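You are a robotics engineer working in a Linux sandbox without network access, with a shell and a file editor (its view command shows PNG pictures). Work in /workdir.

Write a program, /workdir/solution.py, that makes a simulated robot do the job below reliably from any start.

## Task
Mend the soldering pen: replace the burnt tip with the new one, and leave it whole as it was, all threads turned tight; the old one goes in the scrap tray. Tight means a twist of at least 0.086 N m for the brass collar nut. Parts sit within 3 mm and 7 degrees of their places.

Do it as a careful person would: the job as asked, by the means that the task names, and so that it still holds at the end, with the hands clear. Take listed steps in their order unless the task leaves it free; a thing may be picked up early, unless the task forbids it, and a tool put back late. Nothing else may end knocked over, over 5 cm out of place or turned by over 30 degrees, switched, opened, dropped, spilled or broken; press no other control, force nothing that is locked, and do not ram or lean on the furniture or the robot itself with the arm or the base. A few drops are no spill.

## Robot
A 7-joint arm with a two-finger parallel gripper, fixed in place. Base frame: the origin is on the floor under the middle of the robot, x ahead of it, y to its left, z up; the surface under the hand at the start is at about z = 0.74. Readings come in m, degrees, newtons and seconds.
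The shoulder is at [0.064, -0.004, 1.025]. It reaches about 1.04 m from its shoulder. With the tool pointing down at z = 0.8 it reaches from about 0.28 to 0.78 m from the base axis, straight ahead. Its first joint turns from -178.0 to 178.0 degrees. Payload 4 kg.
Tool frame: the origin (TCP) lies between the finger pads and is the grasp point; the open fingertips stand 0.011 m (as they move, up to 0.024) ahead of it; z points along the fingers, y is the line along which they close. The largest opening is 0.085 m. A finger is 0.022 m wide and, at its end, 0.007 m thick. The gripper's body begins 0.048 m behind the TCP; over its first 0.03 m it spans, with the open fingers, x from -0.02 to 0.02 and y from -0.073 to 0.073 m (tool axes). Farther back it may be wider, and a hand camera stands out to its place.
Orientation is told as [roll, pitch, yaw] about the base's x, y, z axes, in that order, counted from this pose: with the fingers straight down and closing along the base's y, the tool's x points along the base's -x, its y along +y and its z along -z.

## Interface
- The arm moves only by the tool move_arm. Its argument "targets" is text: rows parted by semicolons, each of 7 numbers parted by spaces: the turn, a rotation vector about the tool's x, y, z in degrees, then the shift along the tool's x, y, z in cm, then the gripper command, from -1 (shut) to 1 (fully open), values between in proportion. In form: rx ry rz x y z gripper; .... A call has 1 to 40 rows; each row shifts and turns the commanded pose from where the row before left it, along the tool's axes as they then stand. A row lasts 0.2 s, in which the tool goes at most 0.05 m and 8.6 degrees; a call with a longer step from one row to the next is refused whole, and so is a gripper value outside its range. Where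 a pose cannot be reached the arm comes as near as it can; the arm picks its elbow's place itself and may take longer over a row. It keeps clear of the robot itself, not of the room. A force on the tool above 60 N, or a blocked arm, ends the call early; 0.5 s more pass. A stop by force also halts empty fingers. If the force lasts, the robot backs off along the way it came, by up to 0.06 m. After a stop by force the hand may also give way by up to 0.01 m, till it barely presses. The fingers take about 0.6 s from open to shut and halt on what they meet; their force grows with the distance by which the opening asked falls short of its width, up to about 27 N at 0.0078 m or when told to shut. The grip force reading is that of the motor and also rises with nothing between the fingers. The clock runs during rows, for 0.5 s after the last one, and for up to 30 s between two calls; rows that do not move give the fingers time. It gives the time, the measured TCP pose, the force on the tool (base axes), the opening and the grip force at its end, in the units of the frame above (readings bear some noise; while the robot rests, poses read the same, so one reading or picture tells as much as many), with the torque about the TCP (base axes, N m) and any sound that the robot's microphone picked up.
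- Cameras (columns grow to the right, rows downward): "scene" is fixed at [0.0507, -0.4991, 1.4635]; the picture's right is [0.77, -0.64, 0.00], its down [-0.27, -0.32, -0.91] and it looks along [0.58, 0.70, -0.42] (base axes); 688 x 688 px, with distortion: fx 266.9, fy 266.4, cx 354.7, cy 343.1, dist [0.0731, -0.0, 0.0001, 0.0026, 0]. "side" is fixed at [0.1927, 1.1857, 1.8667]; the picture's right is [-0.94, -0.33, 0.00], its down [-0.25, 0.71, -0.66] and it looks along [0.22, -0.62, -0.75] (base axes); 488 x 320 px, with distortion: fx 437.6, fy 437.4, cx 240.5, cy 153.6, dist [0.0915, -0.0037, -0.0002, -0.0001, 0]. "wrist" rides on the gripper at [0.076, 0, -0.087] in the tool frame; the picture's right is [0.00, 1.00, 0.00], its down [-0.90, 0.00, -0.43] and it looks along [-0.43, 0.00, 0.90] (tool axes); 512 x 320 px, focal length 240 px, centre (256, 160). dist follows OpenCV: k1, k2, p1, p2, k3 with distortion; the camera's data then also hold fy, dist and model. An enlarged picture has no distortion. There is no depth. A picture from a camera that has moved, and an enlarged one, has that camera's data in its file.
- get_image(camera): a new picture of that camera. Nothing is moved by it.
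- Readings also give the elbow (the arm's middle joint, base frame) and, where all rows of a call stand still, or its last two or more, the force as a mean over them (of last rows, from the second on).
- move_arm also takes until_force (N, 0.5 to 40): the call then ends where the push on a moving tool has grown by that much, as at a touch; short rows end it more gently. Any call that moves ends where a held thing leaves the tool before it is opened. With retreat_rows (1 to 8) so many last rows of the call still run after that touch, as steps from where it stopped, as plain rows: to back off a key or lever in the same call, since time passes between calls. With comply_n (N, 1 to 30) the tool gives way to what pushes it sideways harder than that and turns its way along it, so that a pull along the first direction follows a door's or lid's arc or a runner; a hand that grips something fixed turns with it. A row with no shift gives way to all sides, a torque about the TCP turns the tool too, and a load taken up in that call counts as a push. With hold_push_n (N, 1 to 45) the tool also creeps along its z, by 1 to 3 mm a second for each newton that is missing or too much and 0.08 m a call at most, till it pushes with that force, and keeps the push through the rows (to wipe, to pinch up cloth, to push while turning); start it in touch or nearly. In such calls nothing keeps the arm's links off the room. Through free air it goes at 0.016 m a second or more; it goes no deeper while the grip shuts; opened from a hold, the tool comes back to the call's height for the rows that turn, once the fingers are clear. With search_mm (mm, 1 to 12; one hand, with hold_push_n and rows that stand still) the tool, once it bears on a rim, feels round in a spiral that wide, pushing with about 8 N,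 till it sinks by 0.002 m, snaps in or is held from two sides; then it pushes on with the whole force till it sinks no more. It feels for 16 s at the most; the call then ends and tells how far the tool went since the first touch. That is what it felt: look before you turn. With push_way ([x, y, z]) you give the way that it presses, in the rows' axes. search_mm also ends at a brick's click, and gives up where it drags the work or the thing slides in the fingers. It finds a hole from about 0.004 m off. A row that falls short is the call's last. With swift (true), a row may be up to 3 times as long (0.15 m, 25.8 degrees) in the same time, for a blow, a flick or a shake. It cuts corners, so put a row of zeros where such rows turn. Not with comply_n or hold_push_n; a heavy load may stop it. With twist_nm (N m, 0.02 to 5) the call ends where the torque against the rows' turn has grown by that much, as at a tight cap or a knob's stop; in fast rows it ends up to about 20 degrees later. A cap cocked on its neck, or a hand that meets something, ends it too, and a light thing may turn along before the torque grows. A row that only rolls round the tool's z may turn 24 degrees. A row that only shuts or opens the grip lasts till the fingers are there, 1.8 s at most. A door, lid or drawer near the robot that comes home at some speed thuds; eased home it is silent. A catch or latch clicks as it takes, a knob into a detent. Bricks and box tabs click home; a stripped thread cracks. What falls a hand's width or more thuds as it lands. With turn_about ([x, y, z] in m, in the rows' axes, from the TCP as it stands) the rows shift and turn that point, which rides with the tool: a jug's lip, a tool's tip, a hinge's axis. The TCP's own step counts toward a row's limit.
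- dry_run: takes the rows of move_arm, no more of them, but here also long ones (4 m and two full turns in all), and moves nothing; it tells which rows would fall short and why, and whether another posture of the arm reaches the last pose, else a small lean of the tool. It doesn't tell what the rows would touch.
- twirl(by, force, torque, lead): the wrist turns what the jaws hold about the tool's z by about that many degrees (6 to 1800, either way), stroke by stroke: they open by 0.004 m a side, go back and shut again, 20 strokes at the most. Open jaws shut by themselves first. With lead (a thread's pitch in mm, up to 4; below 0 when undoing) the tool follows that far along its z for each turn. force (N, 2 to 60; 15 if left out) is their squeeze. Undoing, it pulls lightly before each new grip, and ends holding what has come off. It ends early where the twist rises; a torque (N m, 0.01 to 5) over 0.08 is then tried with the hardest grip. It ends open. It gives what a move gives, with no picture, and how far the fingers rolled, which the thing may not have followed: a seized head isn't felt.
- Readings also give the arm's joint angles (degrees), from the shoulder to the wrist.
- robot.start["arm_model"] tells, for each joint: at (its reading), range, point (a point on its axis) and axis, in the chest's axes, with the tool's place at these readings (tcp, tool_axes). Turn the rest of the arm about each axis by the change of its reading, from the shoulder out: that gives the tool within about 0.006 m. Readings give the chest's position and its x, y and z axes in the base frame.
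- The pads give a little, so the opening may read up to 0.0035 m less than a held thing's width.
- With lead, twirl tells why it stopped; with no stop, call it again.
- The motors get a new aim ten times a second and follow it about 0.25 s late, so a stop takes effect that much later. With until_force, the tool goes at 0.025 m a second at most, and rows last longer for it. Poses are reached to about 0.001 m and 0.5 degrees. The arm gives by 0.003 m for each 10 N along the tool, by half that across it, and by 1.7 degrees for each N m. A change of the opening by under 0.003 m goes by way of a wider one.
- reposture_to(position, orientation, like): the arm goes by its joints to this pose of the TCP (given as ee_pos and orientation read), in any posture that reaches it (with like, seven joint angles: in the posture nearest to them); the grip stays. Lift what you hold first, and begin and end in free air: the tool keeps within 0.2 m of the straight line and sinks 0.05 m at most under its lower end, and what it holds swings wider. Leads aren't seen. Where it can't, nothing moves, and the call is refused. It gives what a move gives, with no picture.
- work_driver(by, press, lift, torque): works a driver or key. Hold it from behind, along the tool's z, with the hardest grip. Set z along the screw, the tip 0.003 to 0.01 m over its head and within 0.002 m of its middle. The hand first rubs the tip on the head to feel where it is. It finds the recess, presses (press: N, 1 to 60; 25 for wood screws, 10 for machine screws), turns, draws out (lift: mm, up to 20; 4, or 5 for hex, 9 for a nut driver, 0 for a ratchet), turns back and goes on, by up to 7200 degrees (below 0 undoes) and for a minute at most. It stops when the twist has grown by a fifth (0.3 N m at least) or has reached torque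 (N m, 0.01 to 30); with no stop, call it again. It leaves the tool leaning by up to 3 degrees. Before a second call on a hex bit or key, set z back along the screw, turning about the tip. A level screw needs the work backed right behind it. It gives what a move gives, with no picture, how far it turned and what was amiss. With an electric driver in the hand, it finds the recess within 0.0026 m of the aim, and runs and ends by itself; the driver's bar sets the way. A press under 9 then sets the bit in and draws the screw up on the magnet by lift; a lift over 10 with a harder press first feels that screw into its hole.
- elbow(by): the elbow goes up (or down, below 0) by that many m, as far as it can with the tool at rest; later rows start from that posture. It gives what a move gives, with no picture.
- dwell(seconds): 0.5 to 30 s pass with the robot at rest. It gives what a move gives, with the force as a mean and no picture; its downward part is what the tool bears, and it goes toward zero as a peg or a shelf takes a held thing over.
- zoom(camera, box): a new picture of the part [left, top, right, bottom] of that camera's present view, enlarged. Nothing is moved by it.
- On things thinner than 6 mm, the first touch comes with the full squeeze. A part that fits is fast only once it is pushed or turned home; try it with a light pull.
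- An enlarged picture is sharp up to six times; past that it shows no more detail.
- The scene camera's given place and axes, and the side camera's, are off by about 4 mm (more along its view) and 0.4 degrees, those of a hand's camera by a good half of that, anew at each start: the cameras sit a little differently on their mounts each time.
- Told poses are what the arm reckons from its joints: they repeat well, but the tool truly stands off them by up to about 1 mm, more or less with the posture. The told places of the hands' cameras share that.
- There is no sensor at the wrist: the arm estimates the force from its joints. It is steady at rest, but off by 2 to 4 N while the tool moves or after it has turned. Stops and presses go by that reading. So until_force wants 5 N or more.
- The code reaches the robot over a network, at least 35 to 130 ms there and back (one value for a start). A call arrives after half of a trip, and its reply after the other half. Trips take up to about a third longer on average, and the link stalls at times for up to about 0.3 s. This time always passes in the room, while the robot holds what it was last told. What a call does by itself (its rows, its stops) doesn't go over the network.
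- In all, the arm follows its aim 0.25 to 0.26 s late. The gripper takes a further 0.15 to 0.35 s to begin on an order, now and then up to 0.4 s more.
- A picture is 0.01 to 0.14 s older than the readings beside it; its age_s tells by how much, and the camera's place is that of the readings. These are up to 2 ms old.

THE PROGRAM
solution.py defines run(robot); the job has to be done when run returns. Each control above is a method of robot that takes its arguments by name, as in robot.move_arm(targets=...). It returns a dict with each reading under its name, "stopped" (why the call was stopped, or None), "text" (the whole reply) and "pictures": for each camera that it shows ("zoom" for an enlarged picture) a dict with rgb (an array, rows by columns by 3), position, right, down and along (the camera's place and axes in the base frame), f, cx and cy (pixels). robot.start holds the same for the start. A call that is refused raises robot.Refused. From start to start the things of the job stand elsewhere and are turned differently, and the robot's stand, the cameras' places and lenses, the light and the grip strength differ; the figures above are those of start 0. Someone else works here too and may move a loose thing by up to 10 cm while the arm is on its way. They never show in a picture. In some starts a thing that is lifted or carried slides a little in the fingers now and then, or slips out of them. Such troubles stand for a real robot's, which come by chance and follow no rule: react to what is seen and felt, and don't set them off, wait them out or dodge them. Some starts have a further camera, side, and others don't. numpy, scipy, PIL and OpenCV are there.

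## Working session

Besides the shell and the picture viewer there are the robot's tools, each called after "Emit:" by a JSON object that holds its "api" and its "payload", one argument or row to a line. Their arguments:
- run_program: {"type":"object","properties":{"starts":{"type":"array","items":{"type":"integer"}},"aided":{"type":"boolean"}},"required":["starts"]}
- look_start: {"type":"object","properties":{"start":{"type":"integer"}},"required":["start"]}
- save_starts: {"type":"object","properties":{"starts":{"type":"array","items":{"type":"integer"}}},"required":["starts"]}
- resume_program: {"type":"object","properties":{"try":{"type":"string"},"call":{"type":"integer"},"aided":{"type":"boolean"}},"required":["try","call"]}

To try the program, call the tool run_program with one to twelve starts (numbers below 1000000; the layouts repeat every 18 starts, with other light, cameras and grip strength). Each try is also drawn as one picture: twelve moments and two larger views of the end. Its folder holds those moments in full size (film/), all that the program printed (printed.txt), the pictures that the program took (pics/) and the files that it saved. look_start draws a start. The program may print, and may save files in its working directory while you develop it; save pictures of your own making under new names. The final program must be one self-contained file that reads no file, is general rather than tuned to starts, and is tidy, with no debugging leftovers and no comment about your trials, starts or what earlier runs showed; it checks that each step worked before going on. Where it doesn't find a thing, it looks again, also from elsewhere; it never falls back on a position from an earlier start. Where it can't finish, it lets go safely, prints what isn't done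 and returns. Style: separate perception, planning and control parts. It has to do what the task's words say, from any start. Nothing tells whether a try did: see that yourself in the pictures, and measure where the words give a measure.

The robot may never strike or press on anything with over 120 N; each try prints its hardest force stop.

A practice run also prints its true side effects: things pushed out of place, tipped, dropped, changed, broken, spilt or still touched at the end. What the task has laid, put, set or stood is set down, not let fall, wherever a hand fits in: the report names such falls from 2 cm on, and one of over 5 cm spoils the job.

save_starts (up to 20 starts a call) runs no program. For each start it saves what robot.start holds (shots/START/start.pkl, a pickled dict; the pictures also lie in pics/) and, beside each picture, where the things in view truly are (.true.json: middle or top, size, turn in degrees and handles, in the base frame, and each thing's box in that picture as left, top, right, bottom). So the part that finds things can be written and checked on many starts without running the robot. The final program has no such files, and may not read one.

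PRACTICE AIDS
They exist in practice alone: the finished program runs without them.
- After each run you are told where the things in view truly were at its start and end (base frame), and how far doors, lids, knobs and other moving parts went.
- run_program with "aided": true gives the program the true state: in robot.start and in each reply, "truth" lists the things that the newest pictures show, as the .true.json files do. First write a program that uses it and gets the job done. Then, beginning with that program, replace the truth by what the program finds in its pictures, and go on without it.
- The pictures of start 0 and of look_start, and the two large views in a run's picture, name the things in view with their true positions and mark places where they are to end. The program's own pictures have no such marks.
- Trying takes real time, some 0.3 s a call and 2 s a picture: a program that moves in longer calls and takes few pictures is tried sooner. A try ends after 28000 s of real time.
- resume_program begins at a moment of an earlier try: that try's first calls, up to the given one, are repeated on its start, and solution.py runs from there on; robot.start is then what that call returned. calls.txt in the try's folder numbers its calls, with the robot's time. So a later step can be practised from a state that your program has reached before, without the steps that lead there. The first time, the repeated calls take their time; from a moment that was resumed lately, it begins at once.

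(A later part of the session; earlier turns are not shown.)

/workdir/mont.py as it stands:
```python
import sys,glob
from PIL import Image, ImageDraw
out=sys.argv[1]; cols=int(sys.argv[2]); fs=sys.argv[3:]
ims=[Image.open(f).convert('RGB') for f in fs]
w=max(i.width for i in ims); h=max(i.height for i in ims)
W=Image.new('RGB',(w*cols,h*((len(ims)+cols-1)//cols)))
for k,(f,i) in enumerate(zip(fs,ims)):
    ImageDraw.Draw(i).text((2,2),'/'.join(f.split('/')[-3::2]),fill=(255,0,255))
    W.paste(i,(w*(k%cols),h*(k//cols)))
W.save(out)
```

```bash
cd /workdir/runs/004*; cat printed.txt | cut -c1-400 | head -50; python3 /workdir/mont.py /workdir/pics/m.png 2 $(ls pics/*.png | grep -v 000_)
```

```text
goto [0.45 0.3  1.05] [0.4505, 0.2998, 1.0493] [0.0, 0.2, -0.1] [41.5, 25.5, 6.9, 72.8, -3.1, 81.9, 145.1] None
goto [0.45 0.3  1.  ] [0.4494, 0.2999, 1.0013] [0.0, 0.0, 0.0] [41.2, 26.8, 5.9, 79.8, -2.8, 73.5, 144.8] None
zero 3.2 [0.4494, 0.2997, 1.0011] [0.0, 0.0, 0.0] F [-0.1, -1.0, 0.6] [0.06, -0.02, 0.07] w 0.0853 0.0 [41.2, 26.8, 6.0, 79.9, -2.8, 73.5, 144.9] None
zero 4.1 [0.4494, 0.2998, 1.0011] [0.0, 0.0, 0.0] F [0.0, -1.0, 0.5] [0.09, -0.06, 0.06] w 0.0853 0.1 [41.2, 26.8, 6.0, 79.9, -2.8, 73.5, 144.9] None
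zero 4.8 [0.4494, 0.2998, 1.0011] [0.0, 0.0, 0.0] F [-0.3, -1.2, 0.6] [0.12, -0.08, 0.09] w 0.0853 0.1 [41.2, 26.8, 6.0, 79.9, -2.8, 73.5, 144.9] None
x.2 5.6 [0.4494, 0.2998, 1.0011] [0.0, 0.0, 0.0] F [-0.2, -1.0, 0.3] [0.08, -0.07, 0.08] w 0.0853 0.1 [41.2, 26.8, 6.0, 79.9, -2.8, 73.5, 144.9] None
x.2 6.3 [0.4494, 0.2998, 1.0011] [0.0, 0.0, 0.0] F [-0.4, -1.1, 0.4] [0.1, -0.09, 0.09] w 0.0853 0.0 [41.2, 26.8, 6.0, 79.9, -2.8, 73.5, 144.9] None
x.2 7.0 [0.4494, 0.2998, 1.0011] [0.0, 0.0, 0.0] F [-0.4, -1.1, 0.3] [0.07, -0.08, 0.08] w 0.0853 0.1 [41.2, 26.8, 6.0, 79.9, -2.8, 73.5, 144.9] None
x.2 7.8 [0.4494, 0.2998, 1.0011] [0.0, 0.0, 0.0] F [-0.2, -1.1, 0.3] [0.1, -0.06, 0.07] w 0.0853 0.0 [41.2, 26.8, 6.0, 79.9, -2.8, 73.5, 144.9] None
x.2 8.5 [0.4494, 0.2998, 1.0011] [0.0, 0.0, 0.0] F [-0.3, -1.1, 0.6] [0.13, -0.04, 0.08] w 0.0853 0.1 [41.2, 26.8, 6.0, 79.9, -2.8, 73.5, 144.9] None
-x.2 9.3 [0.4494, 0.2998, 1.0011] [0.0, 0.0, 0.0] F [-0.4, -1.2, 0.4] [0.18, -0.05, 0.07] w 0.0853 0.0 [41.2, 26.8, 6.0, 79.9, -2.8, 73.5, 144.9] None
-x.2 10.0 [0.4494, 0.2998, 1.0011] [0.0, 0.0, 0.0] F [-0.5, -1.1, 0.7] [0.15, -0.06, 0.03] w 0.0853 0.0 [41.2, 26.8, 6.0, 79.9, -2.8, 73.5, 144.9] None
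-x.2 10.7 [0.4494, 0.2998, 1.0011] [0.0, 0.0, 0.0] F [-0.3, -1.3, 0.4] [0.15, -0.04, 0.01] w 0.0853 0.1 [41.2, 26.8, 6.0, 79.9, -2.8, 73.5, 144.9] None
-x.2 11.5 [0.4494, 0.2998, 1.0011] [0.0, 0.0, 0.0] F [-0.4, -1.3, 0.4] [0.16, -0.05, 0.03] w 0.0853 0.0 [41.2, 26.8, 6.0, 79.9, -2.8, 73.5, 144.9] None
-x.2 12.2 [0.4494, 0.2998, 1.0011] [0.0, 0.0, 0.0] F [-0.3, -1.3, 0.6] [0.15, -0.05, 0.01] w 0.0853 0.1 [41.2, 26.8, 6.0, 79.9, -2.8, 73.5, 144.9] None
y.3 13.0 [0.4494, 0.2998, 1.0011] [0.0, 0.0, 0.0] F [-0.3, -1.2, 0.6] [0.14, -0.02, -0.02] w 0.0853 0.0 [41.2, 26.8, 6.0, 79.9, -2.8, 73.5, 144.9] None
y.3 13.7 [0.4494, 0.2998, 1.0011] [0.0, 0.0, 0.0] F [-0.2, -1.3, 0.6] [0.14, -0.02, -0.01] w 0.0853 0.1 [41.2, 26.8, 6.0, 79.9, -2.8, 73.5, 144.9] None
y.3 14.4 [0.4501, 0.3007, 1.0009] [0.0, 0.0, 0.0] F [-0.1, -1.1, 0.6] [0.02, -0.08, 0.04] w 0.0853 0.1 [41.2, 26.9, 5.9, 79.6, -2.8, 73.6, 144.9] None
y.3 15.2 [0.4493, 0.3015, 1.0008] [0.0, 0.0, 0.0] F [0.3, -1.0, 0.6] [0.06, -0.08, 0.07] w 0.0853 0.1 [41.3, 26.9, 5.9, 79.7, -2.8, 73.6, 144.7] None
y.3 15.9 [0.4494, 0.3014, 1.0008] [0.0, 0.0, 0.0] F [0.3, -1.0, 0.5] [0.0, -0.06, 0.01] w 0.0853 0.1 [41.3, 26.9, 5.9, 79.7, -2.8, 73.6, 144.7] None
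-y.3 16.7 [0.4494, 0.3015, 1.0008] [0.0, 0.0, 0.0] F [0.7, -1.1, 0.3] [0.0, 0.03, 0.0] w 0.0853 0.1 [41.3, 26.9, 5.9, 79.7, -2.8, 73.6, 144.7] None
-y.3 17.4 [0.4494, 0.3015, 1.0008] [0.0, 0.0, 0.0] F [0.4, -1.0, 0.6] [-0.01, 0.01, 0.02] w 0.0853 0.0 [41.3, 26.9, 5.9, 79.7, -2.8, 73.6, 144.7] None
-y.3 18.1 [0.4503, 0.3007, 1.0011] [0.0, 0.0, -0.1] F [0.4, -1.0, 0.4] [0.07, -0.02, 0.03] w 0.0853 0.2 [41.2, 26.9, 5.9, 79.6, -2.8, 73.6, 144.9] None
-y.3 18.9 [0.4494, 0.2999, 1.0008] [0.0, 0.0, 0.0] F [0.6, -0.7, 0.5] [-0.05, 0.06, 0.04] w 0.0853 0.1 [41.2, 26.8, 5.9, 79.9, -2.8, 73.5, 144.9] None
-y.3 19.6 [0.4495, 0.3, 1.0009] [0.0, 0.0, 0.0] F [0.4, -0.9, 0.5] [-0.04, 0.01, 0.03] w 0.0853 0.0 [41.2, 26.8, 5.9, 79.8, -2.8, 73.5, 144.9] None
up 20.4 [0.4493, 0.2997, 1.0062] [0.0, 0.0, 0.0] F [0.2, -1.2, -0.5] [0.14, 0.08, 0.04] w 0.0853 0.1 [41.1, 26.6, 5.8, 79.2, -2.7, 74.3, 144.8] None
up 21.1 [0.4494, 0.2998, 1.0109] [0.0, 0.0, 0.0] F [0.3, -1.9, -0.7] [0.16, 0.02, -0.02] w 0.0853 0.0 [41.1, 26.4, 5.8, 78.7, -2.7, 75.0, 144.8] None
up 21.8 [0.4493, 0.2998, 1.0157] [0.0, 0.0, 0.0] F [0.3, -2.1, -0.3] [0.26, 0.07, -0.07] w 0.0853 0.0 [41.0, 26.2, 5.7, 78.0, -2.6, 75.9, 144.7] None
up 22.6 [0.4493, 0.2997, 1.0212] [0.0, 0.0, 0.0] F [0.1, -2.3, -0.2] [0.26, 0.06, -0.06] w 0.0853 0.1 [41.0, 26.0, 5.7, 77.3, -2.6, 76.8, 144.7] None
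down 23.4 [0.4493, 0.2997, 1.0157] [0.0, 0.0, 0.0] F [0.5, -2.0, 1.1] [0.28, -0.02, 0.07] w 0.0853 0.1 [40.9, 26.3, 5.6, 77.9, -2.6, 76.0, 144.7] None
down 24.1 [0.4494, 0.2998, 1.0098] [0.0, 0.0, 0.0] F [-0.4, -1.2, 1.0] [0.16, -0.11, 0.11] w 0.0853 0.1 [40.9, 26.5, 5.5, 78.6, -2.5, 75.1, 144.6] None
down 24.9 [0.4495, 0.2997, 1.0053] [0.0, 0.0, 0.0] F [-0.2, -1.8, 1.3] [0.14, -0.15, 0.04] w 0.0853 0.0 [40.8, 26.6, 5.4, 79.2, -2.5, 74.3, 144.6] None
down 25.6 [0.4498, 0.2998, 1.0005] [0.0, 0.0, 0.0] F [-0.6, -1.9, 2.8] [0.19, -0.13, 0.06] w 0.0853 0.1 [40.8, 26.8, 5.3, 79.8, -2.5, 73.5, 144.6] None
dwell 28.1 [0.4498, 0.2998, 1.0009] [0.0, 0.0, 0.0] F [-1.0, -1.7, 2.4] [0.2, -0.19, -0.08] w 0.0853 0.1 [40.8, 26.8, 5.3, 79.8, -2.5, 73.5, 144.6] None
x 29.6 [0.4102, 0.2999, 1.0004] [0.0, 0.0, 0.0] F [-1.4, 0.5, 1.4] [-0.12, -0.19, 0.03] w 0.0853 0.1 [44.6, 22.8, 6.1, 86.3, -2.5, 71.0, 141.8] None
-x 30.5 [0.4502, 0.2998, 1.0003] [0.1, -0.1, 0.1] F [-0.3, 0.0, 1.0] [-0.16, 0.02, -0.01] w 0.0853 0.1 [41.2, 26.8, 6.0, 80.0, -2.8, 73.2, 145.0] None
x 31.2 [0.4105, 0.2998, 1.0001] [0.1, -0.4, 0.0] F [0.0, -1.1, 1.1] [0.03, -0.04, -0.01] w 0.0853 0.2 [43.9, 22.6, 4.9, 86.6, -1.9, 70.5, 141.4] None
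-x 32.8 [0.4493, 0.3005, 1.0014] [0.1, -0.2, 0.1] F [-0.8, -0.9, 1.3] [0.08, -0.14, 0.03] w 0.0853 0.0 [41.9, 26.7, 6.9, 80.0, -3.2, 73.3, 145.2] None
roll 34.2 [0.4491, 0.3004, 1.0014] [0.2, 0.0, -59.8] F [-1.8, -1.6, 2.4] [0.24, -0.1, 0.02] w 0.0853 0.0 [68.7, 33.0, 53.2, 81.2, -26.5, 78.6, 105.3] None
roll 35.7 [0.4492, 0.3002, 1.0017] [0.4, 0.1, -119.9] F [-2.4, -0.5, 4.7] [0.28, -0.05, 0.07] w 0.0853 0.1 [78.6, 47.4, 84.8, 81.5, -47.0, 91.6, 61.7] None
roll 37.2 [0.4496, 0.2999, 1.0016] [0.0, 0.4, 179.8] F [-3.6, -0.6, 5.1] [0.16, -0.33, 0.06] w 0.0853 0.1 [78.8, 56.0, 97.9, 81.6, -56.8, 100.9, 8.5] None
roll 38.5 [0.4493, 0.3004, 1.0012] [0.1, 0.1, -119.5] F [-3.6, 0.1, 4.2] [0.09, -0.29, 0.0] w 0.0853 0.2 [70.2, 34.2, 56.6, 81.2, -28.5, 79.5, 47.2] None
roll 40.5 [0.4499, 0.2999, 0.9998] [0.1, -0.2, -60.0] F [-2.5, -0.7, 2.1] [0.15, -0.27, 0.05] w 0.0853 0.2 [44.4, 26.9, 10.8, 80.2, -4.9, 73.3, 86.7] None
roll 41.9 [0.45, 0.3002, 1.0002] [0.2, -0.1, 0.3] F [0.2, 0.5, 0.3] [-0.13, -0.07, 0.04] w 0.0853 0.0 [16.5, 31.2, -35.2, 79.0, 17.9, 75.2, 128.0] None
g0.5 43.2 [0.4494, 0.3003, 1.0003] [0.1, -0.2, 0.1] F [0.2, 0.9, 0.7] [-0.12, -0.01, 0.04] w 0.064 0.1 [16.6, 31.1, -35.0, 79.1, 17.9, 75.2, 127.9] None
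g0 44.4 [0.4494, 0.3003, 1.0003] [0.1, -0.2, 0.1] F [0.4, 0.8, 0.7] [-0.13, 0.02, 0.06] w 0.042 0.1 [16.6, 31.1, -35.0, 79.1, 17.9, 75.2, 127.9] None
g-0.3 45.5 [0.4494, 0.3003, 1.0003] [0.1, -0.2, 0.1] F [0.4, 0.9, 0.6] [-0.12, 0.04, 0.06] w 0.03 0.0 [16.6, 31.1, -35.0, 79.1, 17.9, 75.2, 127.8] None
g-0.5 46.7 [0.4494, 0.3003, 1.0003] [0.1, -0.2, 0.1] F [0.4, 0.8, 0.8] [-0.1, -0.01, 0.04] w 0.0211 0.0 [16.6, 31.1, -35.0, 79.1, 17.9, 75.2, 127.9] None
g-0.7 47.9 [0.4494, 0.3003, 1.0003] [0.1, -0.2, 0.1] F [0.4, 0.8, 0.8] [-0.12, 0.03, 0.04] w 0.0132 0.1 [16.6, 31.1, -35.0, 79.1, 17.9, 75.2, 127.9] None
g-0.8 49.0 [0.4494, 0.3003, 1.0003] [0.1, -0.2, 0.1] F [0.3, 0.6, 0.7] [-0.1, -0.02, 0.01] w 0.008 0.0 [16.6, 31.1, -35.0, 79.1, 17.9, 75.2, 127.9] None
```

View /workdir/pics/m.png

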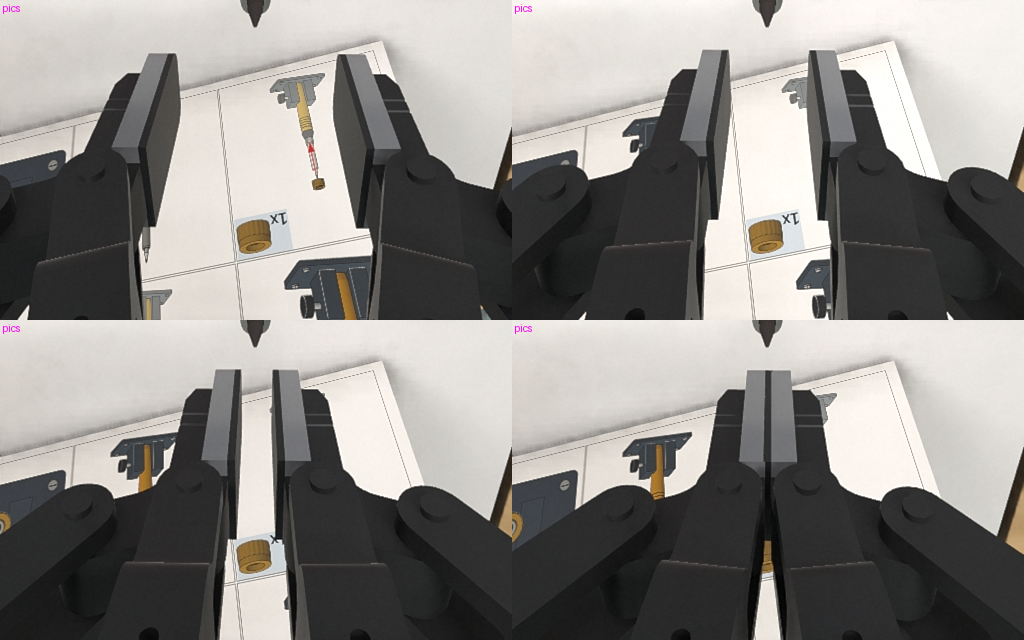

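```bash
cd /workdir; cat > lib1.py <<'EOF'
import numpy as np, pickle
from scipy.spatial.transform import Rotation as Rot
R0=np.diag([-1.,1,-1])
def pose(r):
    return np.array(r['ee_pos']), Rot.from_euler('xyz',r['orientation'],degrees=True).as_matrix()@R0
def ori(roll,pitch,yaw): return Rot.from_euler('xyz',[roll,pitch,yaw],degrees=True).as_matrix()@R0
def G(w): return float(np.clip(2*w/0.085-1,-1,1))
def proj(c,p):
    d=np.array(p)-c['position']; z=d@c['along']
    return c['cx']+c['f']*(d@c['right'])/z, c['cy']+c['f']*(d@c['down'])/z
class A:
    def __init__(s,robot,g=1):
        s.rb=robot; s.r=robot.start; s.g=g
        if 'ee_pos' not in s.r: s.r=robot.dwell(seconds=0.5)
        s.sync()
    def sync(s): s.p,s.R=pose(s.r)
    def show(s,tag):
        r=s.r; print(tag,r['t'],r['ee_pos'],r['orientation'],'F',r['ft_force'],r['ft_torque'],'w',r['grip_width'],r['grip_force'],r['joint angles'],r['stopped'],{k:v for k,v in r.items() if k not in ('t','ee_pos','orientation','ft_force','ft_torque','grip_width','grip_force','joint angles','stopped','text','pictures','truth','elbow','chest position','chest axes','mean force',"joints allow a turn about the tool's z of")})
    def go(s,p=None,R=None,g=None,step=0.04,**kw):
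        p=s.p if p is None else np.array(p,float); R=s.R if R is None else R
        if g is not None: s.g=g
        rv=Rot.from_matrix(s.R.T@R).as_rotvec()
        n=int(max(1,np.ceil(np.linalg.norm(p-s.p)/step),np.ceil(np.degrees(np.linalg.norm(rv))/8)))
        rows=[]
        for i in range(n):
            Ri=s.R@Rot.from_rotvec(rv*i/n).as_matrix()
            d=Ri.T@(p-s.p)/n*100
            rows.append(' '.join(f'{v:.4f}' for v in [*np.degrees(rv/n),*d,s.g]))
        s.r=s.rb.move_arm(targets='; '.join(rows),**kw); s.p,s.R=p,R
        s.show(f'go{np.round(p,4)}')
        if s.r['stopped']: s.sync()
        return s.r
    def zoom(s,p,half=40):
        P,R=pose(s.r)
        c=dict(position=P+R@[0.076,0,-0.087],right=R@[0,1,0],down=R@[-0.9022,0,-0.4314],along=R@[-0.4314,0,0.9022],f=239.7,cx=256,cy=160)
        u,v=proj(c,p); u=int(np.clip(u,1.6*half,512-1.6*half)); v=int(np.clip(v,half,320-half))
        z=s.rb.zoom(camera='wrist',box=[int(u-1.6*half),int(v-half),int(u+1.6*half),int(v+half)])
        s.truth(z); return z['pictures']['zoom']
    def truth(s,r=None):
        for t in (r or s.r).get('truth',[]):
            if any(k in t['name'] for k in ('new tip','burnt','barrel','nut','rest')): print('   ',t['name'],t['centre'],t['yaw'],t['tilt'],t['foot_top_z'],end=';')
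        print()
EOF
cp lib1.py solution.py; cat >> solution.py <<'EOF'
def run(robot):
    a=A(robot)
    a.go([0.45,0.3,1.0],ori(0,0,0),G(0.035))
    a.go([0.45,0.3,0.92])
    a.go([0.45,0.3,0.899],step=0.005,until_force=8)
    a.zoom([0.45,0.3,0.88],60)
    a.go(g=-1)
    a.zoom([0.45,0.3,0.88],60)
    for k in range(5):
        a.r=robot.twirl(by=-360,force=25,lead=-1); a.sync(); a.show('twirl')
        a.zoom([0.45,0.3,0.88],60)
        if a.r['stopped']: break
EOF
```

```text
(no output)
```

Emit:
{"api": "run_program", "payload": {
  "starts": [4],
  "aided": true
}}

```text
start 4: the program ran to its end; ended at 193 s after 16 calls; force stops 0; side effects: none; picture: runs/005_start4/film.png
truly, at the start (base frame, m): new tip middle [0.352, 0.4, 0.772], turned -80.0 degrees; steel barrel middle [0.45, 0.3, 0.902], turned -90.0 degrees; brass collar nut middle [0.45, 0.3, 0.875], turned -90.0 degrees; burnt tip middle [0.45, 0.3, 0.922], turned -90.0 degrees; scrap top [0.369, 0.194, 0.744], turned -107.0 degrees; wooden tip rest middle [0.421, 0.411, 0.751], turned -80.0 degrees; scrap tray middle [0.369, 0.194, 0.749], turned -107.0 degrees
truly, at the end (base frame, m): new tip middle [0.352, 0.4, 0.772], turned -80.0 degrees; steel barrel middle [0.45, 0.3, 0.902], turned -90.0 degrees; brass collar nut middle [0.45, 0.3, 0.88], turned -90.0 degrees; burnt tip middle [0.45, 0.3, 0.922], turned -90.0 degrees; scrap top [0.369, 0.194, 0.744], turned -107.0 degrees; wooden tip rest middle [0.421, 0.411, 0.751], turned -80.0 degrees; scrap tray middle [0.369, 0.194, 0.749], turned -107.0 degrees; tip leaflet middle [0.727, 0.231, 0.873], turned -73.0 degrees; red patch plug middle [0.426, -0.013, 0.746], turned 0.0 degrees; blue patch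 plug middle [0.332, -0.016, 0.746], turned 0.0 degrees; yellow patch plug middle [0.285, -0.026, 0.746], turned 0.0 degrees
.421, 0.411, 0.751] -80.0 0 [0.74, 0.762];
twirl 44.6 [0.4497, 0.3002, 0.9018] [0.0, 0.1, -0.3] F [0.4, 1.1, -0.9] [-0.14, 0.08, 0.05] w 0.0323 0.0 [14.3, 38.5, -38.5, 88.7, 25.9, 62.0, 120.7] None {'fingers rolled': -360.0, 'strokes': 3}
    new tip [0.352, 0.4, 0.772] -80.0 0 [0.75, 0.795];    steel barrel [0.45, 0.3, 0.902] -90.0 0 [0.876, 0.927];    brass collar nut [0.45, 0.3, 0.876] -90.0 0 [0.87, 0.883];    burnt tip [0.45, 0.3, 0.922] -90.0 0 [0.9, 0.945];    wooden tip rest [0.421, 0.411, 0.751] -80.0 0 [0.74, 0.762];
twirl 81.4 [0.4503, 0.3, 0.9029] [-0.1, -0.1, -0.3] F [0.1, -0.2, -0.1] [0.01, 0.1, -0.08] w 0.0323 0.2 [12.9, 39.4, -41.5, 88.6, 28.4, 63.0, 118.6] None {'fingers rolled': -360.0, 'strokes': 3}
    new tip [0.352, 0.4, 0.772] -80.0 0 [0.75, 0.795];    steel barrel [0.45, 0.3, 0.902] -90.0 0 [0.876, 0.927];    brass collar nut [0.45, 0.3, 0.877] -90.0 0 [0.871, 0.884];    burnt tip [0.45, 0.3, 0.922] -90.0 0 [0.9, 0.945];    wooden tip rest [0.421, 0.411, 0.751] -80.0 0 [0.74, 0.762];
twirl 118.0 [0.4503, 0.3001, 0.9039] [-0.1, -0.6, 0.0] F [0.7, 0.4, -1.0] [0.05, 0.15, -0.02] w 0.0323 0.0 [12.1, 39.6, -43.2, 88.9, 29.9, 63.1, 117.6] None {'fingers rolled': -360.0, 'strokes': 3}
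    new tip [0.352, 0.4, 0.772] -80.0 0 [0.75, 0.795];    steel barrel [0.45, 0.3, 0.902] -90.0 0 [0.876, 0.927];    brass collar nut [0.45, 0.3, 0.878] -90.0 0 [0.872, 0.885];    burnt tip [0.45, 0.3, 0.922] -90.0 0 [0.9, 0.945];    wooden tip rest [0.421, 0.411, 0.751] -80.0 0 [0.74, 0.762];
twirl 155.1 [0.4495, 0.2999, 0.9058] [0.4, -0.9, -0.1] F [0.8, -0.1, 0.0] [-0.04, 0.15, 0.03] w 0.0323 0.1 [11.2, 39.4, -44.4, 89.6, 30.4, 62.6, 117.0] None {'fingers rolled': -360.0, 'strokes': 3}
    new tip [0.352, 0.4, 0.772] -80.0 0 [0.75, 0.795];    steel barrel [0.45, 0.3, 0.902] -90.0 0 [0.876, 0.927];    brass collar nut [0.45, 0.3, 0.879] -90.0 0 [0.873, 0.886];    burnt tip [0.45, 0.3, 0.922] -90.0 0 [0.9, 0.945];    wooden tip rest [0.421, 0.411, 0.751] -80.0 0 [0.74, 0.762];
twirl 192.8 [0.4496, 0.2997, 0.907] [1.1, -1.0, 0.3] F [-0.4, -0.9, -0.2] [0.13, 0.01, 0.06] w 0.0323 0.1 [10.2, 39.3, -45.3, 89.9, 30.6, 62.2, 117.4] None {'fingers rolled': -360.0, 'strokes': 3}
    new tip [0.352, 0.4, 0.772] -80.0 0 [0.75, 0.795];    steel barrel [0.45, 0.3, 0.902] -90.0 0 [0.876, 0.927];    brass collar nut [0.45, 0.3, 0.88] -90.0 0 [0.874, 0.887];    burnt tip [0.45, 0.3, 0.922] -90.0 0 [0.9, 0.945];    wooden tip rest [0.421, 0.411, 0.751] -80.0 0 [0.74, 0.762];
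```

```bash
cd /workdir/runs/005*; cat printed.txt | cut -c1-600 | head -50; python3 /workdir/mont.py /workdir/pics/m.png 3 $(ls pics/*.png | grep -v 000_)
```

```text
go[0.45 0.3  1.  ] 2.3 [0.4492, 0.3004, 1.0005] [0.0, 0.1, 0.2] F [0.2, -1.0, 0.4] [0.08, 0.01, 0.03] w 0.0356 0.1 [41.9, 26.9, 7.0, 79.8, -3.3, 73.6, 145.5] None {}
go[0.45 0.3  0.92] 3.4 [0.4494, 0.2994, 0.9205] [0.0, 0.1, 0.1] F [-0.6, -1.1, 1.3] [0.1, -0.15, 0.06] w 0.0356 0.2 [40.8, 31.2, 5.4, 88.4, -3.3, 60.7, 145.5] None {}
go[0.45  0.3   0.899] 4.9 [0.4496, 0.2999, 0.8999] [0.0, 0.1, 0.2] F [-1.4, -0.9, -0.1] [0.07, -0.14, 0.02] w 0.0356 0.1 [40.5, 32.7, 4.9, 90.0, -3.2, 57.6, 145.5] None {}
    new tip [0.352, 0.4, 0.772] -80.0 0 [0.75, 0.795];    steel barrel [0.45, 0.3, 0.902] -90.0 0 [0.876, 0.927];    brass collar nut [0.45, 0.3, 0.875] -90.0 0 [0.869, 0.882];    burnt tip [0.45, 0.3, 0.922] -90.0 0 [0.9, 0.945];    wooden tip rest [0.421, 0.411, 0.751] -80.0 0 [0.74, 0.762];
go[0.45  0.3   0.899] 7.1 [0.4496, 0.3, 0.9001] [0.0, 0.1, 0.2] F [-1.6, -1.0, 1.7] [0.01, -0.12, 0.0] w 0.0216 34.8 [40.5, 32.7, 4.9, 90.0, -3.2, 57.6, 145.5] None {}
    new tip [0.352, 0.4, 0.772] -80.0 0 [0.75, 0.795];    steel barrel [0.45, 0.3, 0.902] -90.0 0 [0.876, 0.927];    brass collar nut [0.45, 0.3, 0.875] -90.0 0 [0.869, 0.882];    burnt tip [0.45, 0.3, 0.922] -90.0 0 [0.9, 0.945];    wooden tip rest [0.421, 0.411, 0.751] -80.0 0 [0.74, 0.762];
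twirl 44.6 [0.4497, 0.3002, 0.9018] [0.0, 0.1, -0.3] F [0.4, 1.1, -0.9] [-0.14, 0.08, 0.05] w 0.0323 0.0 [14.3, 38.5, -38.5, 88.7, 25.9, 62.0, 120.7] None {'fingers rolled': -360.0, 'strokes': 3}
    new tip [0.352, 0.4, 0.772] -80.0 0 [0.75, 0.795];    steel barrel [0.45, 0.3, 0.902] -90.0 0 [0.876, 0.927];    brass collar nut [0.45, 0.3, 0.876] -90.0 0 [0.87, 0.883];    burnt tip [0.45, 0.3, 0.922] -90.0 0 [0.9, 0.945];    wooden tip rest [0.421, 0.411, 0.751] -80.0 0 [0.74, 0.762];
twirl 81.4 [0.4503, 0.3, 0.9029] [-0.1, -0.1, -0.3] F [0.1, -0.2, -0.1] [0.01, 0.1, -0.08] w 0.0323 0.2 [12.9, 39.4, -41.5, 88.6, 28.4, 63.0, 118.6] None {'fingers rolled': -360.0, 'strokes': 3}
    new tip [0.352, 0.4, 0.772] -80.0 0 [0.75, 0.795];    steel barrel [0.45, 0.3, 0.902] -90.0 0 [0.876, 0.927];    brass collar nut [0.45, 0.3, 0.877] -90.0 0 [0.871, 0.884];    burnt tip [0.45, 0.3, 0.922] -90.0 0 [0.9, 0.945];    wooden tip rest [0.421, 0.411, 0.751] -80.0 0 [0.74, 0.762];
twirl 118.0 [0.4503, 0.3001, 0.9039] [-0.1, -0.6, 0.0] F [0.7, 0.4, -1.0] [0.05, 0.15, -0.02] w 0.0323 0.0 [12.1, 39.6, -43.2, 88.9, 29.9, 63.1, 117.6] None {'fingers rolled': -360.0, 'strokes': 3}
    new tip [0.352, 0.4, 0.772] -80.0 0 [0.75, 0.795];    steel barrel [0.45, 0.3, 0.902] -90.0 0 [0.876, 0.927];    brass collar nut [0.45, 0.3, 0.878] -90.0 0 [0.872, 0.885];    burnt tip [0.45, 0.3, 0.922] -90.0 0 [0.9, 0.945];    wooden tip rest [0.421, 0.411, 0.751] -80.0 0 [0.74, 0.762];
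twirl 155.1 [0.4495, 0.2999, 0.9058] [0.4, -0.9, -0.1] F [0.8, -0.1, 0.0] [-0.04, 0.15, 0.03] w 0.0323 0.1 [11.2, 39.4, -44.4, 89.6, 30.4, 62.6, 117.0] None {'fingers rolled': -360.0, 'strokes': 3}
    new tip [0.352, 0.4, 0.772] -80.0 0 [0.75, 0.795];    steel barrel [0.45, 0.3, 0.902] -90.0 0 [0.876, 0.927];    brass collar nut [0.45, 0.3, 0.879] -90.0 0 [0.873, 0.886];    burnt tip [0.45, 0.3, 0.922] -90.0 0 [0.9, 0.945];    wooden tip rest [0.421, 0.411, 0.751] -80.0 0 [0.74, 0.762];
twirl 192.8 [0.4496, 0.2997, 0.907] [1.1, -1.0, 0.3] F [-0.4, -0.9, -0.2] [0.13, 0.01, 0.06] w 0.0323 0.1 [10.2, 39.3, -45.3, 89.9, 30.6, 62.2, 117.4] None {'fingers rolled': -360.0, 'strokes': 3}
    new tip [0.352, 0.4, 0.772] -80.0 0 [0.75, 0.795];    steel barrel [0.45, 0.3, 0.902] -90.0 0 [0.876, 0.927];    brass collar nut [0.45, 0.3, 0.88] -90.0 0 [0.874, 0.887];    burnt tip [0.45, 0.3, 0.922] -90.0 0 [0.9, 0.945];    wooden tip rest [0.421, 0.411, 0.751] -80.0 0 [0.74, 0.762];
```

View /workdir/pics/m.png

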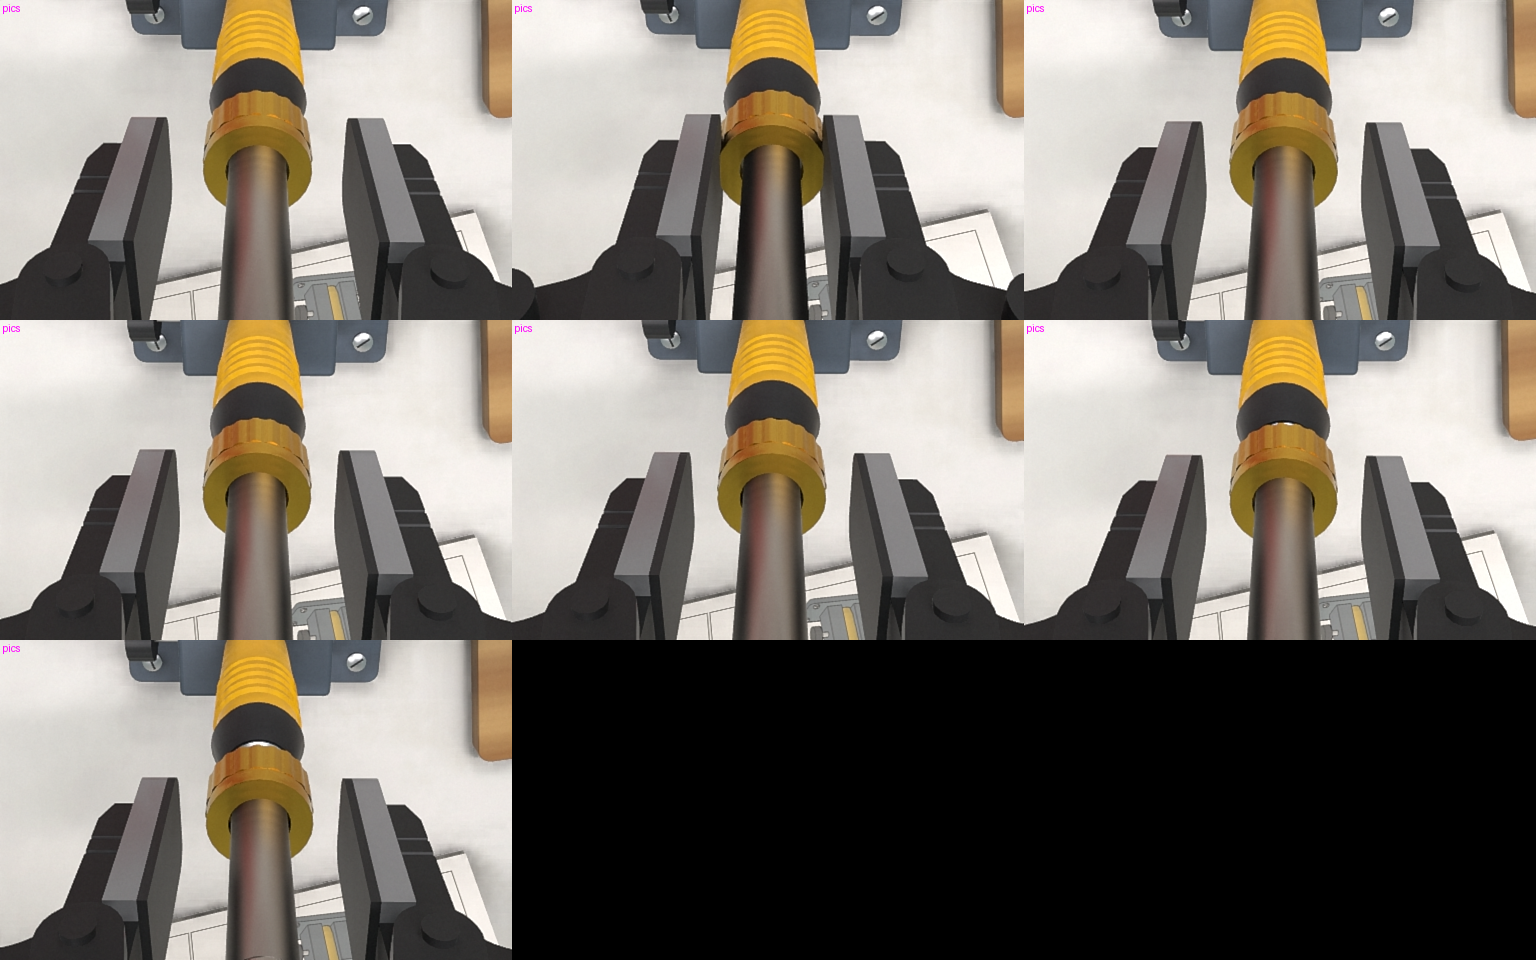

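```bash
cd /workdir; cat runs/005*/calls.txt | tail -5; cp lib1.py solution.py; cat >> solution.py <<'EOF'
def run(robot):
    a=A(robot,G(0.032))
    print(a.r['text'])
    a.go([0.45,0.3,0.901],ori(0,0,0))
    a.go(g=-1)
    a.go([0.45,0.3,0.905],step=0.001,until_force=6)
    a.zoom([0.45,0.3,0.88],60)
    a.go([0.45,0.3,0.901],step=0.001)
    for k in range(3):
        a.r=robot.twirl(by=-360,force=25,lead=-1); a.sync(); a.show('twirl')
        print(a.r['text'])
        a.zoom([0.45,0.3,0.88],60)
        if a.r['stopped'] or a.r['grip_width']<0.025: break
EOF
```

```text
12 118.1 s zoom
13 155.1 s twirl
14 155.2 s zoom
15 192.8 s twirl
16 192.9 s zoom
```

Emit:
{"api": "resume_program", "payload": {
  "try": "005_start4",
  "call": 15,
  "aided": true
}}

```text
start 4: the program ran to its end; ended at 253 s after 9 calls; force stops 0; side effects: it collar is still touched; picture: runs/006_start4/film.png
truly, at the start (base frame, m): new tip middle [0.352, 0.4, 0.772], turned -80.0 degrees; steel barrel middle [0.45, 0.3, 0.902], turned -90.0 degrees; brass collar nut middle [0.45, 0.3, 0.875], turned -90.0 degrees; burnt tip middle [0.45, 0.3, 0.922], turned -90.0 degrees; scrap top [0.369, 0.194, 0.744], turned -107.0 degrees; wooden tip rest middle [0.421, 0.411, 0.751], turned -80.0 degrees; scrap tray middle [0.369, 0.194, 0.749], turned -107.0 degrees
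truly, at the end (base frame, m): new tip middle [0.352, 0.4, 0.772], turned -80.0 degrees; steel barrel middle [0.45, 0.3, 0.902], turned -90.0 degrees; brass collar nut middle [0.45, 0.3, 0.886], turned 150.0 degrees; burnt tip middle [0.45, 0.3, 0.922], turned -90.0 degrees; scrap top [0.369, 0.194, 0.744], turned -107.0 degrees; wooden tip rest middle [0.421, 0.411, 0.751], turned -80.0 degrees; scrap tray middle [0.369, 0.194, 0.749], turned -107.0 degrees; tip leaflet middle [0.727, 0.231, 0.873], turned -73.0 degrees; red patch plug middle [0.426, -0.013, 0.746], turned 0.0 degrees; blue patch plug middle [0.332, -0.016, 0.746], turned 0.0 degrees; yellow patch plug middle [0.285, -0.026, 0.746], turned 0.0 degrees
in row 5': "the force on the tool changed by as much as was asked; the commanded pose now lies on the row's line, as far along as the tool got"}
    new tip [0.352, 0.4, 0.772] -80.0 0 [0.75, 0.795];    steel barrel [0.45, 0.3, 0.902] -90.0 0 [0.876, 0.927];    brass collar nut [0.45, 0.3, 0.88] -90.0 0 [0.874, 0.887];    burnt tip [0.45, 0.3, 0.922] -90.0 0 [0.9, 0.945];    wooden tip rest [0.421, 0.411, 0.751] -80.0 0 [0.74, 0.762];
go[0.45  0.3   0.901] 197.1 [0.4498, 0.3, 0.9008] [0.0, 0.1, -0.2] F [-0.5, 0.0, -0.1] [-0.01, -0.08, 0.02] w 0.022 35.1 [11.2, 40.6, -44.7, 88.6, 30.6, 63.7, 117.0] None {}
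twirl 233.3 [0.4497, 0.3001, 0.9019] [-0.3, 0.1, -0.4] F [-0.6, 0.1, -1.3] [0.05, -0.09, 0.0] w 0.0328 0.1 [11.4, 40.7, -44.8, 88.3, 30.8, 64.3, 116.6] None {'fingers rolled': -360.0, 'strokes': 3}
t: 233.3
ee_pos: [0.4497, 0.3001, 0.9019]
orientation: [-0.3, 0.1, -0.4]
ft_force: [-0.6, 0.1, -1.3]
mean force: [-0.61, 0.2, -1.3]
ft_torque: [0.05, -0.09, 0.0]
grip_width: 0.0328
grip_force: 0.1
joint angles: [11.4, 40.7, -44.8, 88.3, 30.8, 64.3, 116.6]
elbow: [0.3269, 0.046, 1.3468]
chest position: [0.0, 0.0, 1.0249]
chest axes: [[1.0, 0.0, 0.0], [0.0, 1.0, 0.0], [0.0, 0.0, 1.0]]
fingers rolled: -360.0
strokes: 3
    new tip [0.352, 0.4, 0.772] -80.0 0 [0.75, 0.795];    steel barrel [0.45, 0.3, 0.902] -90.0 0 [0.876, 0.927];    brass collar nut [0.45, 0.3, 0.881] -90.0 0 [0.875, 0.888];    burnt tip [0.45, 0.3, 0.922] -90.0 0 [0.9, 0.945];    wooden tip rest [0.421, 0.411, 0.751] -80.0 0 [0.74, 0.762];
twirl 253.3 [0.4504, 0.3002, 0.9065] [0.0, 0.6, 59.5] F [2.5, 0.9, -2.4] [-0.12, 0.14, -0.03] w 0.022 34.6 [5.3, 46.6, -59.4, 87.2, 41.5, 71.0, 168.3] it has come off its thread and is still held {'fingers rolled': -240.0, 'strokes': 2}
t: 253.3
ee_pos: [0.4504, 0.3002, 0.9065]
orientation: [0.0, 0.6, 59.5]
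ft_force: [2.5, 0.9, -2.4]
ft_torque: [-0.12, 0.14, -0.03]
grip_width: 0.022
grip_force: 34.6
joint angles: [5.3, 46.6, -59.4, 87.2, 41.5, 71.0, 168.3]
elbow: [0.362, 0.0199, 1.3178]
chest position: [0.0, 0.0, 1.0249]
chest axes: [[1.0, 0.0, 0.0], [0.0, 1.0, 0.0], [0.0, 0.0, 1.0]]
fingers rolled: -240.0
strokes: 2
stopped: it has come off its thread and is still held
    new tip [0.352, 0.4, 0.772] -80.0 0 [0.75, 0.795];    steel barrel [0.45, 0.3, 0.902] -90.0 0 [0.876, 0.927];    brass collar nut [0.45, 0.3, 0.886] 150.0 1 [0.879, 0.893];    burnt tip [0.45, 0.3, 0.922] -90.0 0 [0.9, 0.945];    wooden tip rest [0.421, 0.411, 0.751] -80.0 0 [0.74, 0.762];
```

```bash
cd /workdir/runs/006*; cat printed.txt | cut -c1-600 | head -70; python3 /workdir/mont.py /workdir/pics/m.png 3 $(ls pics/*.png | grep -v 000_ | tail -3)
```

```text
t: 192.8
ee_pos: [0.4496, 0.2998, 0.9068]
orientation: [1.1, -1.0, 0.3]
ft_force: [-0.4, -0.9, -0.2]
mean force: [-0.36, -0.84, -0.29]
ft_torque: [0.13, 0.01, 0.06]
grip_width: 0.0323
grip_force: 0.0
joint angles: [10.2, 39.3, -45.3, 89.9, 30.6, 62.2, 117.4]
elbow: [0.32, 0.0398, 1.3531]
chest position: [0.0, 0.0, 1.0249]
chest axes: [[1.0, 0.0, 0.0], [0.0, 1.0, 0.0], [0.0, 0.0, 1.0]]
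fingers rolled: -360.0
strokes: 3
go[0.45  0.3   0.901] 193.6 [0.4499, 0.3, 0.9009] [0.0, 0.1, 0.3] F [0.0, -0.7, 0.2] [0.09, 0.1, 0.11] w 0.0323 0.1 [11.1, 40.6, -44.8, 88.6, 30.6, 63.7, 117.5] None {}
go[0.45  0.3   0.901] 194.7 [0.4498, 0.3, 0.9008] [0.0, 0.1, -0.2] F [0.1, -0.4, 0.1] [0.04, 0.13, -0.02] w 0.022 34.7 [11.2, 40.6, -44.7, 88.6, 30.6, 63.7, 117.0] None {}
go[0.45  0.3   0.905] 196.3 [0.4498, 0.3, 0.9008] [0.0, 0.1, -0.2] F [-0.6, -0.4, -0.1] [0.02, -0.06, 0.02] w 0.022 34.5 [11.2, 40.6, -44.7, 88.6, 30.6, 63.7, 117.0] stopped in row 5: the force on the tool changed by as much as was asked; the commanded pose now lies on the row's line, as far along as the tool got {'stopped in row 5': "the force on the tool changed by as much as was asked; the commanded pose now lies on the row's line, as far along as the tool got"}
    new tip [0.352, 0.4, 0.772] -80.0 0 [0.75, 0.795];    steel barrel [0.45, 0.3, 0.902] -90.0 0 [0.876, 0.927];    brass collar nut [0.45, 0.3, 0.88] -90.0 0 [0.874, 0.887];    burnt tip [0.45, 0.3, 0.922] -90.0 0 [0.9, 0.945];    wooden tip rest [0.421, 0.411, 0.751] -80.0 0 [0.74, 0.762];
go[0.45  0.3   0.901] 197.1 [0.4498, 0.3, 0.9008] [0.0, 0.1, -0.2] F [-0.5, 0.0, -0.1] [-0.01, -0.08, 0.02] w 0.022 35.1 [11.2, 40.6, -44.7, 88.6, 30.6, 63.7, 117.0] None {}
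twirl 233.3 [0.4497, 0.3001, 0.9019] [-0.3, 0.1, -0.4] F [-0.6, 0.1, -1.3] [0.05, -0.09, 0.0] w 0.0328 0.1 [11.4, 40.7, -44.8, 88.3, 30.8, 64.3, 116.6] None {'fingers rolled': -360.0, 'strokes': 3}
t: 233.3
ee_pos: [0.4497, 0.3001, 0.9019]
orientation: [-0.3, 0.1, -0.4]
ft_force: [-0.6, 0.1, -1.3]
mean force: [-0.61, 0.2, -1.3]
ft_torque: [0.05, -0.09, 0.0]
grip_width: 0.0328
grip_force: 0.1
joint angles: [11.4, 40.7, -44.8, 88.3, 30.8, 64.3, 116.6]
elbow: [0.3269, 0.046, 1.3468]
chest position: [0.0, 0.0, 1.0249]
chest axes: [[1.0, 0.0, 0.0], [0.0, 1.0, 0.0], [0.0, 0.0, 1.0]]
fingers rolled: -360.0
strokes: 3
    new tip [0.352, 0.4, 0.772] -80.0 0 [0.75, 0.795];    steel barrel [0.45, 0.3, 0.902] -90.0 0 [0.876, 0.927];    brass collar nut [0.45, 0.3, 0.881] -90.0 0 [0.875, 0.888];    burnt tip [0.45, 0.3, 0.922] -90.0 0 [0.9, 0.945];    wooden tip rest [0.421, 0.411, 0.751] -80.0 0 [0.74, 0.762];
twirl 253.3 [0.4504, 0.3002, 0.9065] [0.0, 0.6, 59.5] F [2.5, 0.9, -2.4] [-0.12, 0.14, -0.03] w 0.022 34.6 [5.3, 46.6, -59.4, 87.2, 41.5, 71.0, 168.3] it has come off its thread and is still held {'fingers rolled': -240.0, 'strokes': 2}
t: 253.3
ee_pos: [0.4504, 0.3002, 0.9065]
orientation: [0.0, 0.6, 59.5]
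ft_force: [2.5, 0.9, -2.4]
ft_torque: [-0.12, 0.14, -0.03]
grip_width: 0.022
grip_force: 34.6
joint angles: [5.3, 46.6, -59.4, 87.2, 41.5, 71.0, 168.3]
elbow: [0.362, 0.0199, 1.3178]
chest position: [0.0, 0.0, 1.0249]
chest axes: [[1.0, 0.0, 0.0], [0.0, 1.0, 0.0], [0.0, 0.0, 1.0]]
fingers rolled: -240.0
strokes: 2
stopped: it has come off its thread and is still held
    new tip [0.352, 0.4, 0.772] -80.0 0 [0.75, 0.795];    steel barrel [0.45, 0.3, 0.902] -90.0 0 [0.876, 0.927];    brass collar nut [0.45, 0.3, 0.886] 150.0 1 [0.879, 0.893];    burnt tip [0.45, 0.3, 0.922] -90.0 0 [0.9, 0.945];    wooden tip rest [0.421, 0.411, 0.751] -80.0 0 [0.74, 0.762];
```

```bash
cd /workdir; cat runs/006*/calls.txt | tail -5; ls runs/003*/pics runs/006*/pics; cat > dev.py <<'EOF'
import json, numpy as np, glob
from PIL import Image
def load(path):
    c=json.load(open(path[:-4]+'.json'))
    for k in ('position','right','down','along'): c[k]=np.array(c[k])
    c['rgb']=np.array(Image.open(path).convert('RGB')); return c
def ray(c,u,v): return c['along']+c['right']*(u-c['cx'])/c['f']+c['down']*(v-c['cy'])/c['f']
def atz(c,u,v,z):
    d=ray(c,u,v); return c['position']+d*(z-c['position'][2])/d[2]
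def proj(c,p):
    d=np.array(p)-c['position']; z=d@c['along']
    return np.stack([c['cx']+c['f']*(d@c['right'])/z, c['cy']+c['f']*(d@c['down'])/z],-1)
def elev(c,xy,z0,z1,half=0.015,res=1e-4):
    import cv2
    d=np.array(xy)-c['position'][:2]; d/=np.linalg.norm(d); s=np.array([-d[1],d[0]])
    Z,S=np.meshgrid(np.arange(z1,z0,-res),np.arange(-half,half,res),indexing='ij')
    P=np.stack([xy[0]+S*s[0],xy[1]+S*s[1],Z],-1); uv=(proj(c,P)-0.5).astype(np.float32)
    return cv2.remap(c['rgb'],uv[...,0],uv[...,1],cv2.INTER_LINEAR)
EOF
python3 -c "
from dev import *
fs=sorted(glob.glob('runs/003*/pics/*zoom.png'))
c=load(fs[-2])
ax=np.array([np.cos(np.radians(9.5)),np.sin(np.radians(9.5)),0]); n=np.array([-ax[1],ax[0],0]); o=np.array([0.421,0.411,0])
for u,v,z in [(100,188,0.762),(100,188,0.761),(103,124,0.75),(461,208,0.762),(457,125,0.75),(85,175,.759),(116,175,.759),(433,188,.759),(487,188,.759)]:
    p=atz(c,u,v,z); print(p,(p-o)@ax,(p-o)@n)
"
```

```text
20 197.1 s move_arm
21 233.3 s twirl
22 233.3 s zoom
23 253.3 s twirl
24 253.3 s zoom
runs/003_start4/pics:
000_scene.json
000_scene.png
000_side.json
000_side.png
000_wrist.json
000_wrist.png
005_wrist.json
005_wrist.png
006_zoom.json
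006_zoom.png
007_zoom.json
007_zoom.png
008_zoom.json
008_zoom.png
009_zoom.json
009_zoom.png
010_zoom.json
010_zoom.png
011_zoom.json
011_zoom.png
017_wrist.json
017_wrist.png
018_zoom.json
018_zoom.png
019_zoom.json
019_zoom.png
020_zoom.json
020_zoom.png

runs/006_start4/pics:
026_zoom.json
026_zoom.png
030_zoom.json
030_zoom.png
033_zoom.json
033_zoom.png
[0.39993707 0.4130826  0.762     ] -0.02043033737544138 0.005530429057626264
[0.40004679 0.41104597 0.761     ] -0.020658264580572645 0.0035036192730179944
[0.40001177 0.40820275 0.75      ] -0.021162064874978858 0.0007051705324969931
[0.44749834 0.41533735 0.762     ] 0.026850804627156173 -9.562138039112314e-05
[0.44762153 0.41622639 0.75      ] 0.027119033571895497 0.0007608886679864742
[0.39800614 0.41045248 0.759     ] -0.02276887657471705 0.0032550662656523587
[0.40201194 0.41114931 0.759     ] -0.018703005503198915 0.00328119961277883
[0.44407668 0.41458661 0.759     ] 0.023352159142540956 -0.0002713263237929831
[0.45119652 0.41582398 0.759     ] 0.03057857634093315 -0.00022603774846183144
```

```bash
cd /workdir; cp lib1.py solution.py; cat >> solution.py <<'EOF'
def run(robot):
    a=A(robot,-1)
    X,Y=0.45,0.3
    a.go([X,Y,0.9035],ori(0,0,59.5),step=0.002)
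    a.go(g=G(0.035))
    a.go([X,Y,0.921],ori(0,0,0),step=0.005)
    a.zoom([X,Y,0.9],60)
    a.go(g=-1)
    a.go([X,Y,0.94],step=0.003)
    a.zoom([X,Y,0.9],60)
    a.go([X,Y,1.015],step=0.01)
    a.zoom([X,Y,0.91],50)
    a.zoom([X,Y,0.99],60)
    PX,PY=0.4476,0.4157
    a.go([PX,PY,1.015])
    a.go([PX,PY,0.825])
    a.zoom([PX,PY,0.77],40)
    a.go([PX,PY,0.794],step=0.002,until_force=6)
    a.zoom([PX,PY,0.77],50)
    a.go(g=G(0.035))
    a.go([PX,PY,0.84])
    a.zoom([PX,PY,0.77],40)
    a.go([PX,PY,1.0])
    a.go([X,Y,1.0])
    a.go([X,Y,0.93])
    a.zoom([X,Y,0.915],50)
    a.go([X-0.06,Y,0.93])
    a.zoom([X,Y,0.91],50)
    a.go([X,Y,0.926])
    a.go(g=-1)
    a.zoom([X,Y,0.915],50)
    a.go([X,Y,0.96],step=0.004)
    a.zoom([X,Y,0.92],50)
    a.go([X-0.06,Y,0.96])
    a.go([X-0.06,Y+0.03,0.93])
    a.zoom([X,Y,0.9],40)
    a.go([0.369,0.194,0.93])
    a.go([0.369,0.194,0.78])
    a.go([0.369,0.194,0.765],step=0.002,until_force=6)
    a.go(g=G(0.03))
    a.zoom([0.369,0.194,0.76],60)
    a.go([0.369,0.194,0.99])
    a.go([0.352,0.4,0.99])
    a.go([0.352,0.4,0.82])
    a.zoom([0.352,0.4,0.772],30)
    a.go([0.352,0.4,0.777])
    a.zoom([0.352,0.4,0.772],40)
EOF
```

```text
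(no output)
```

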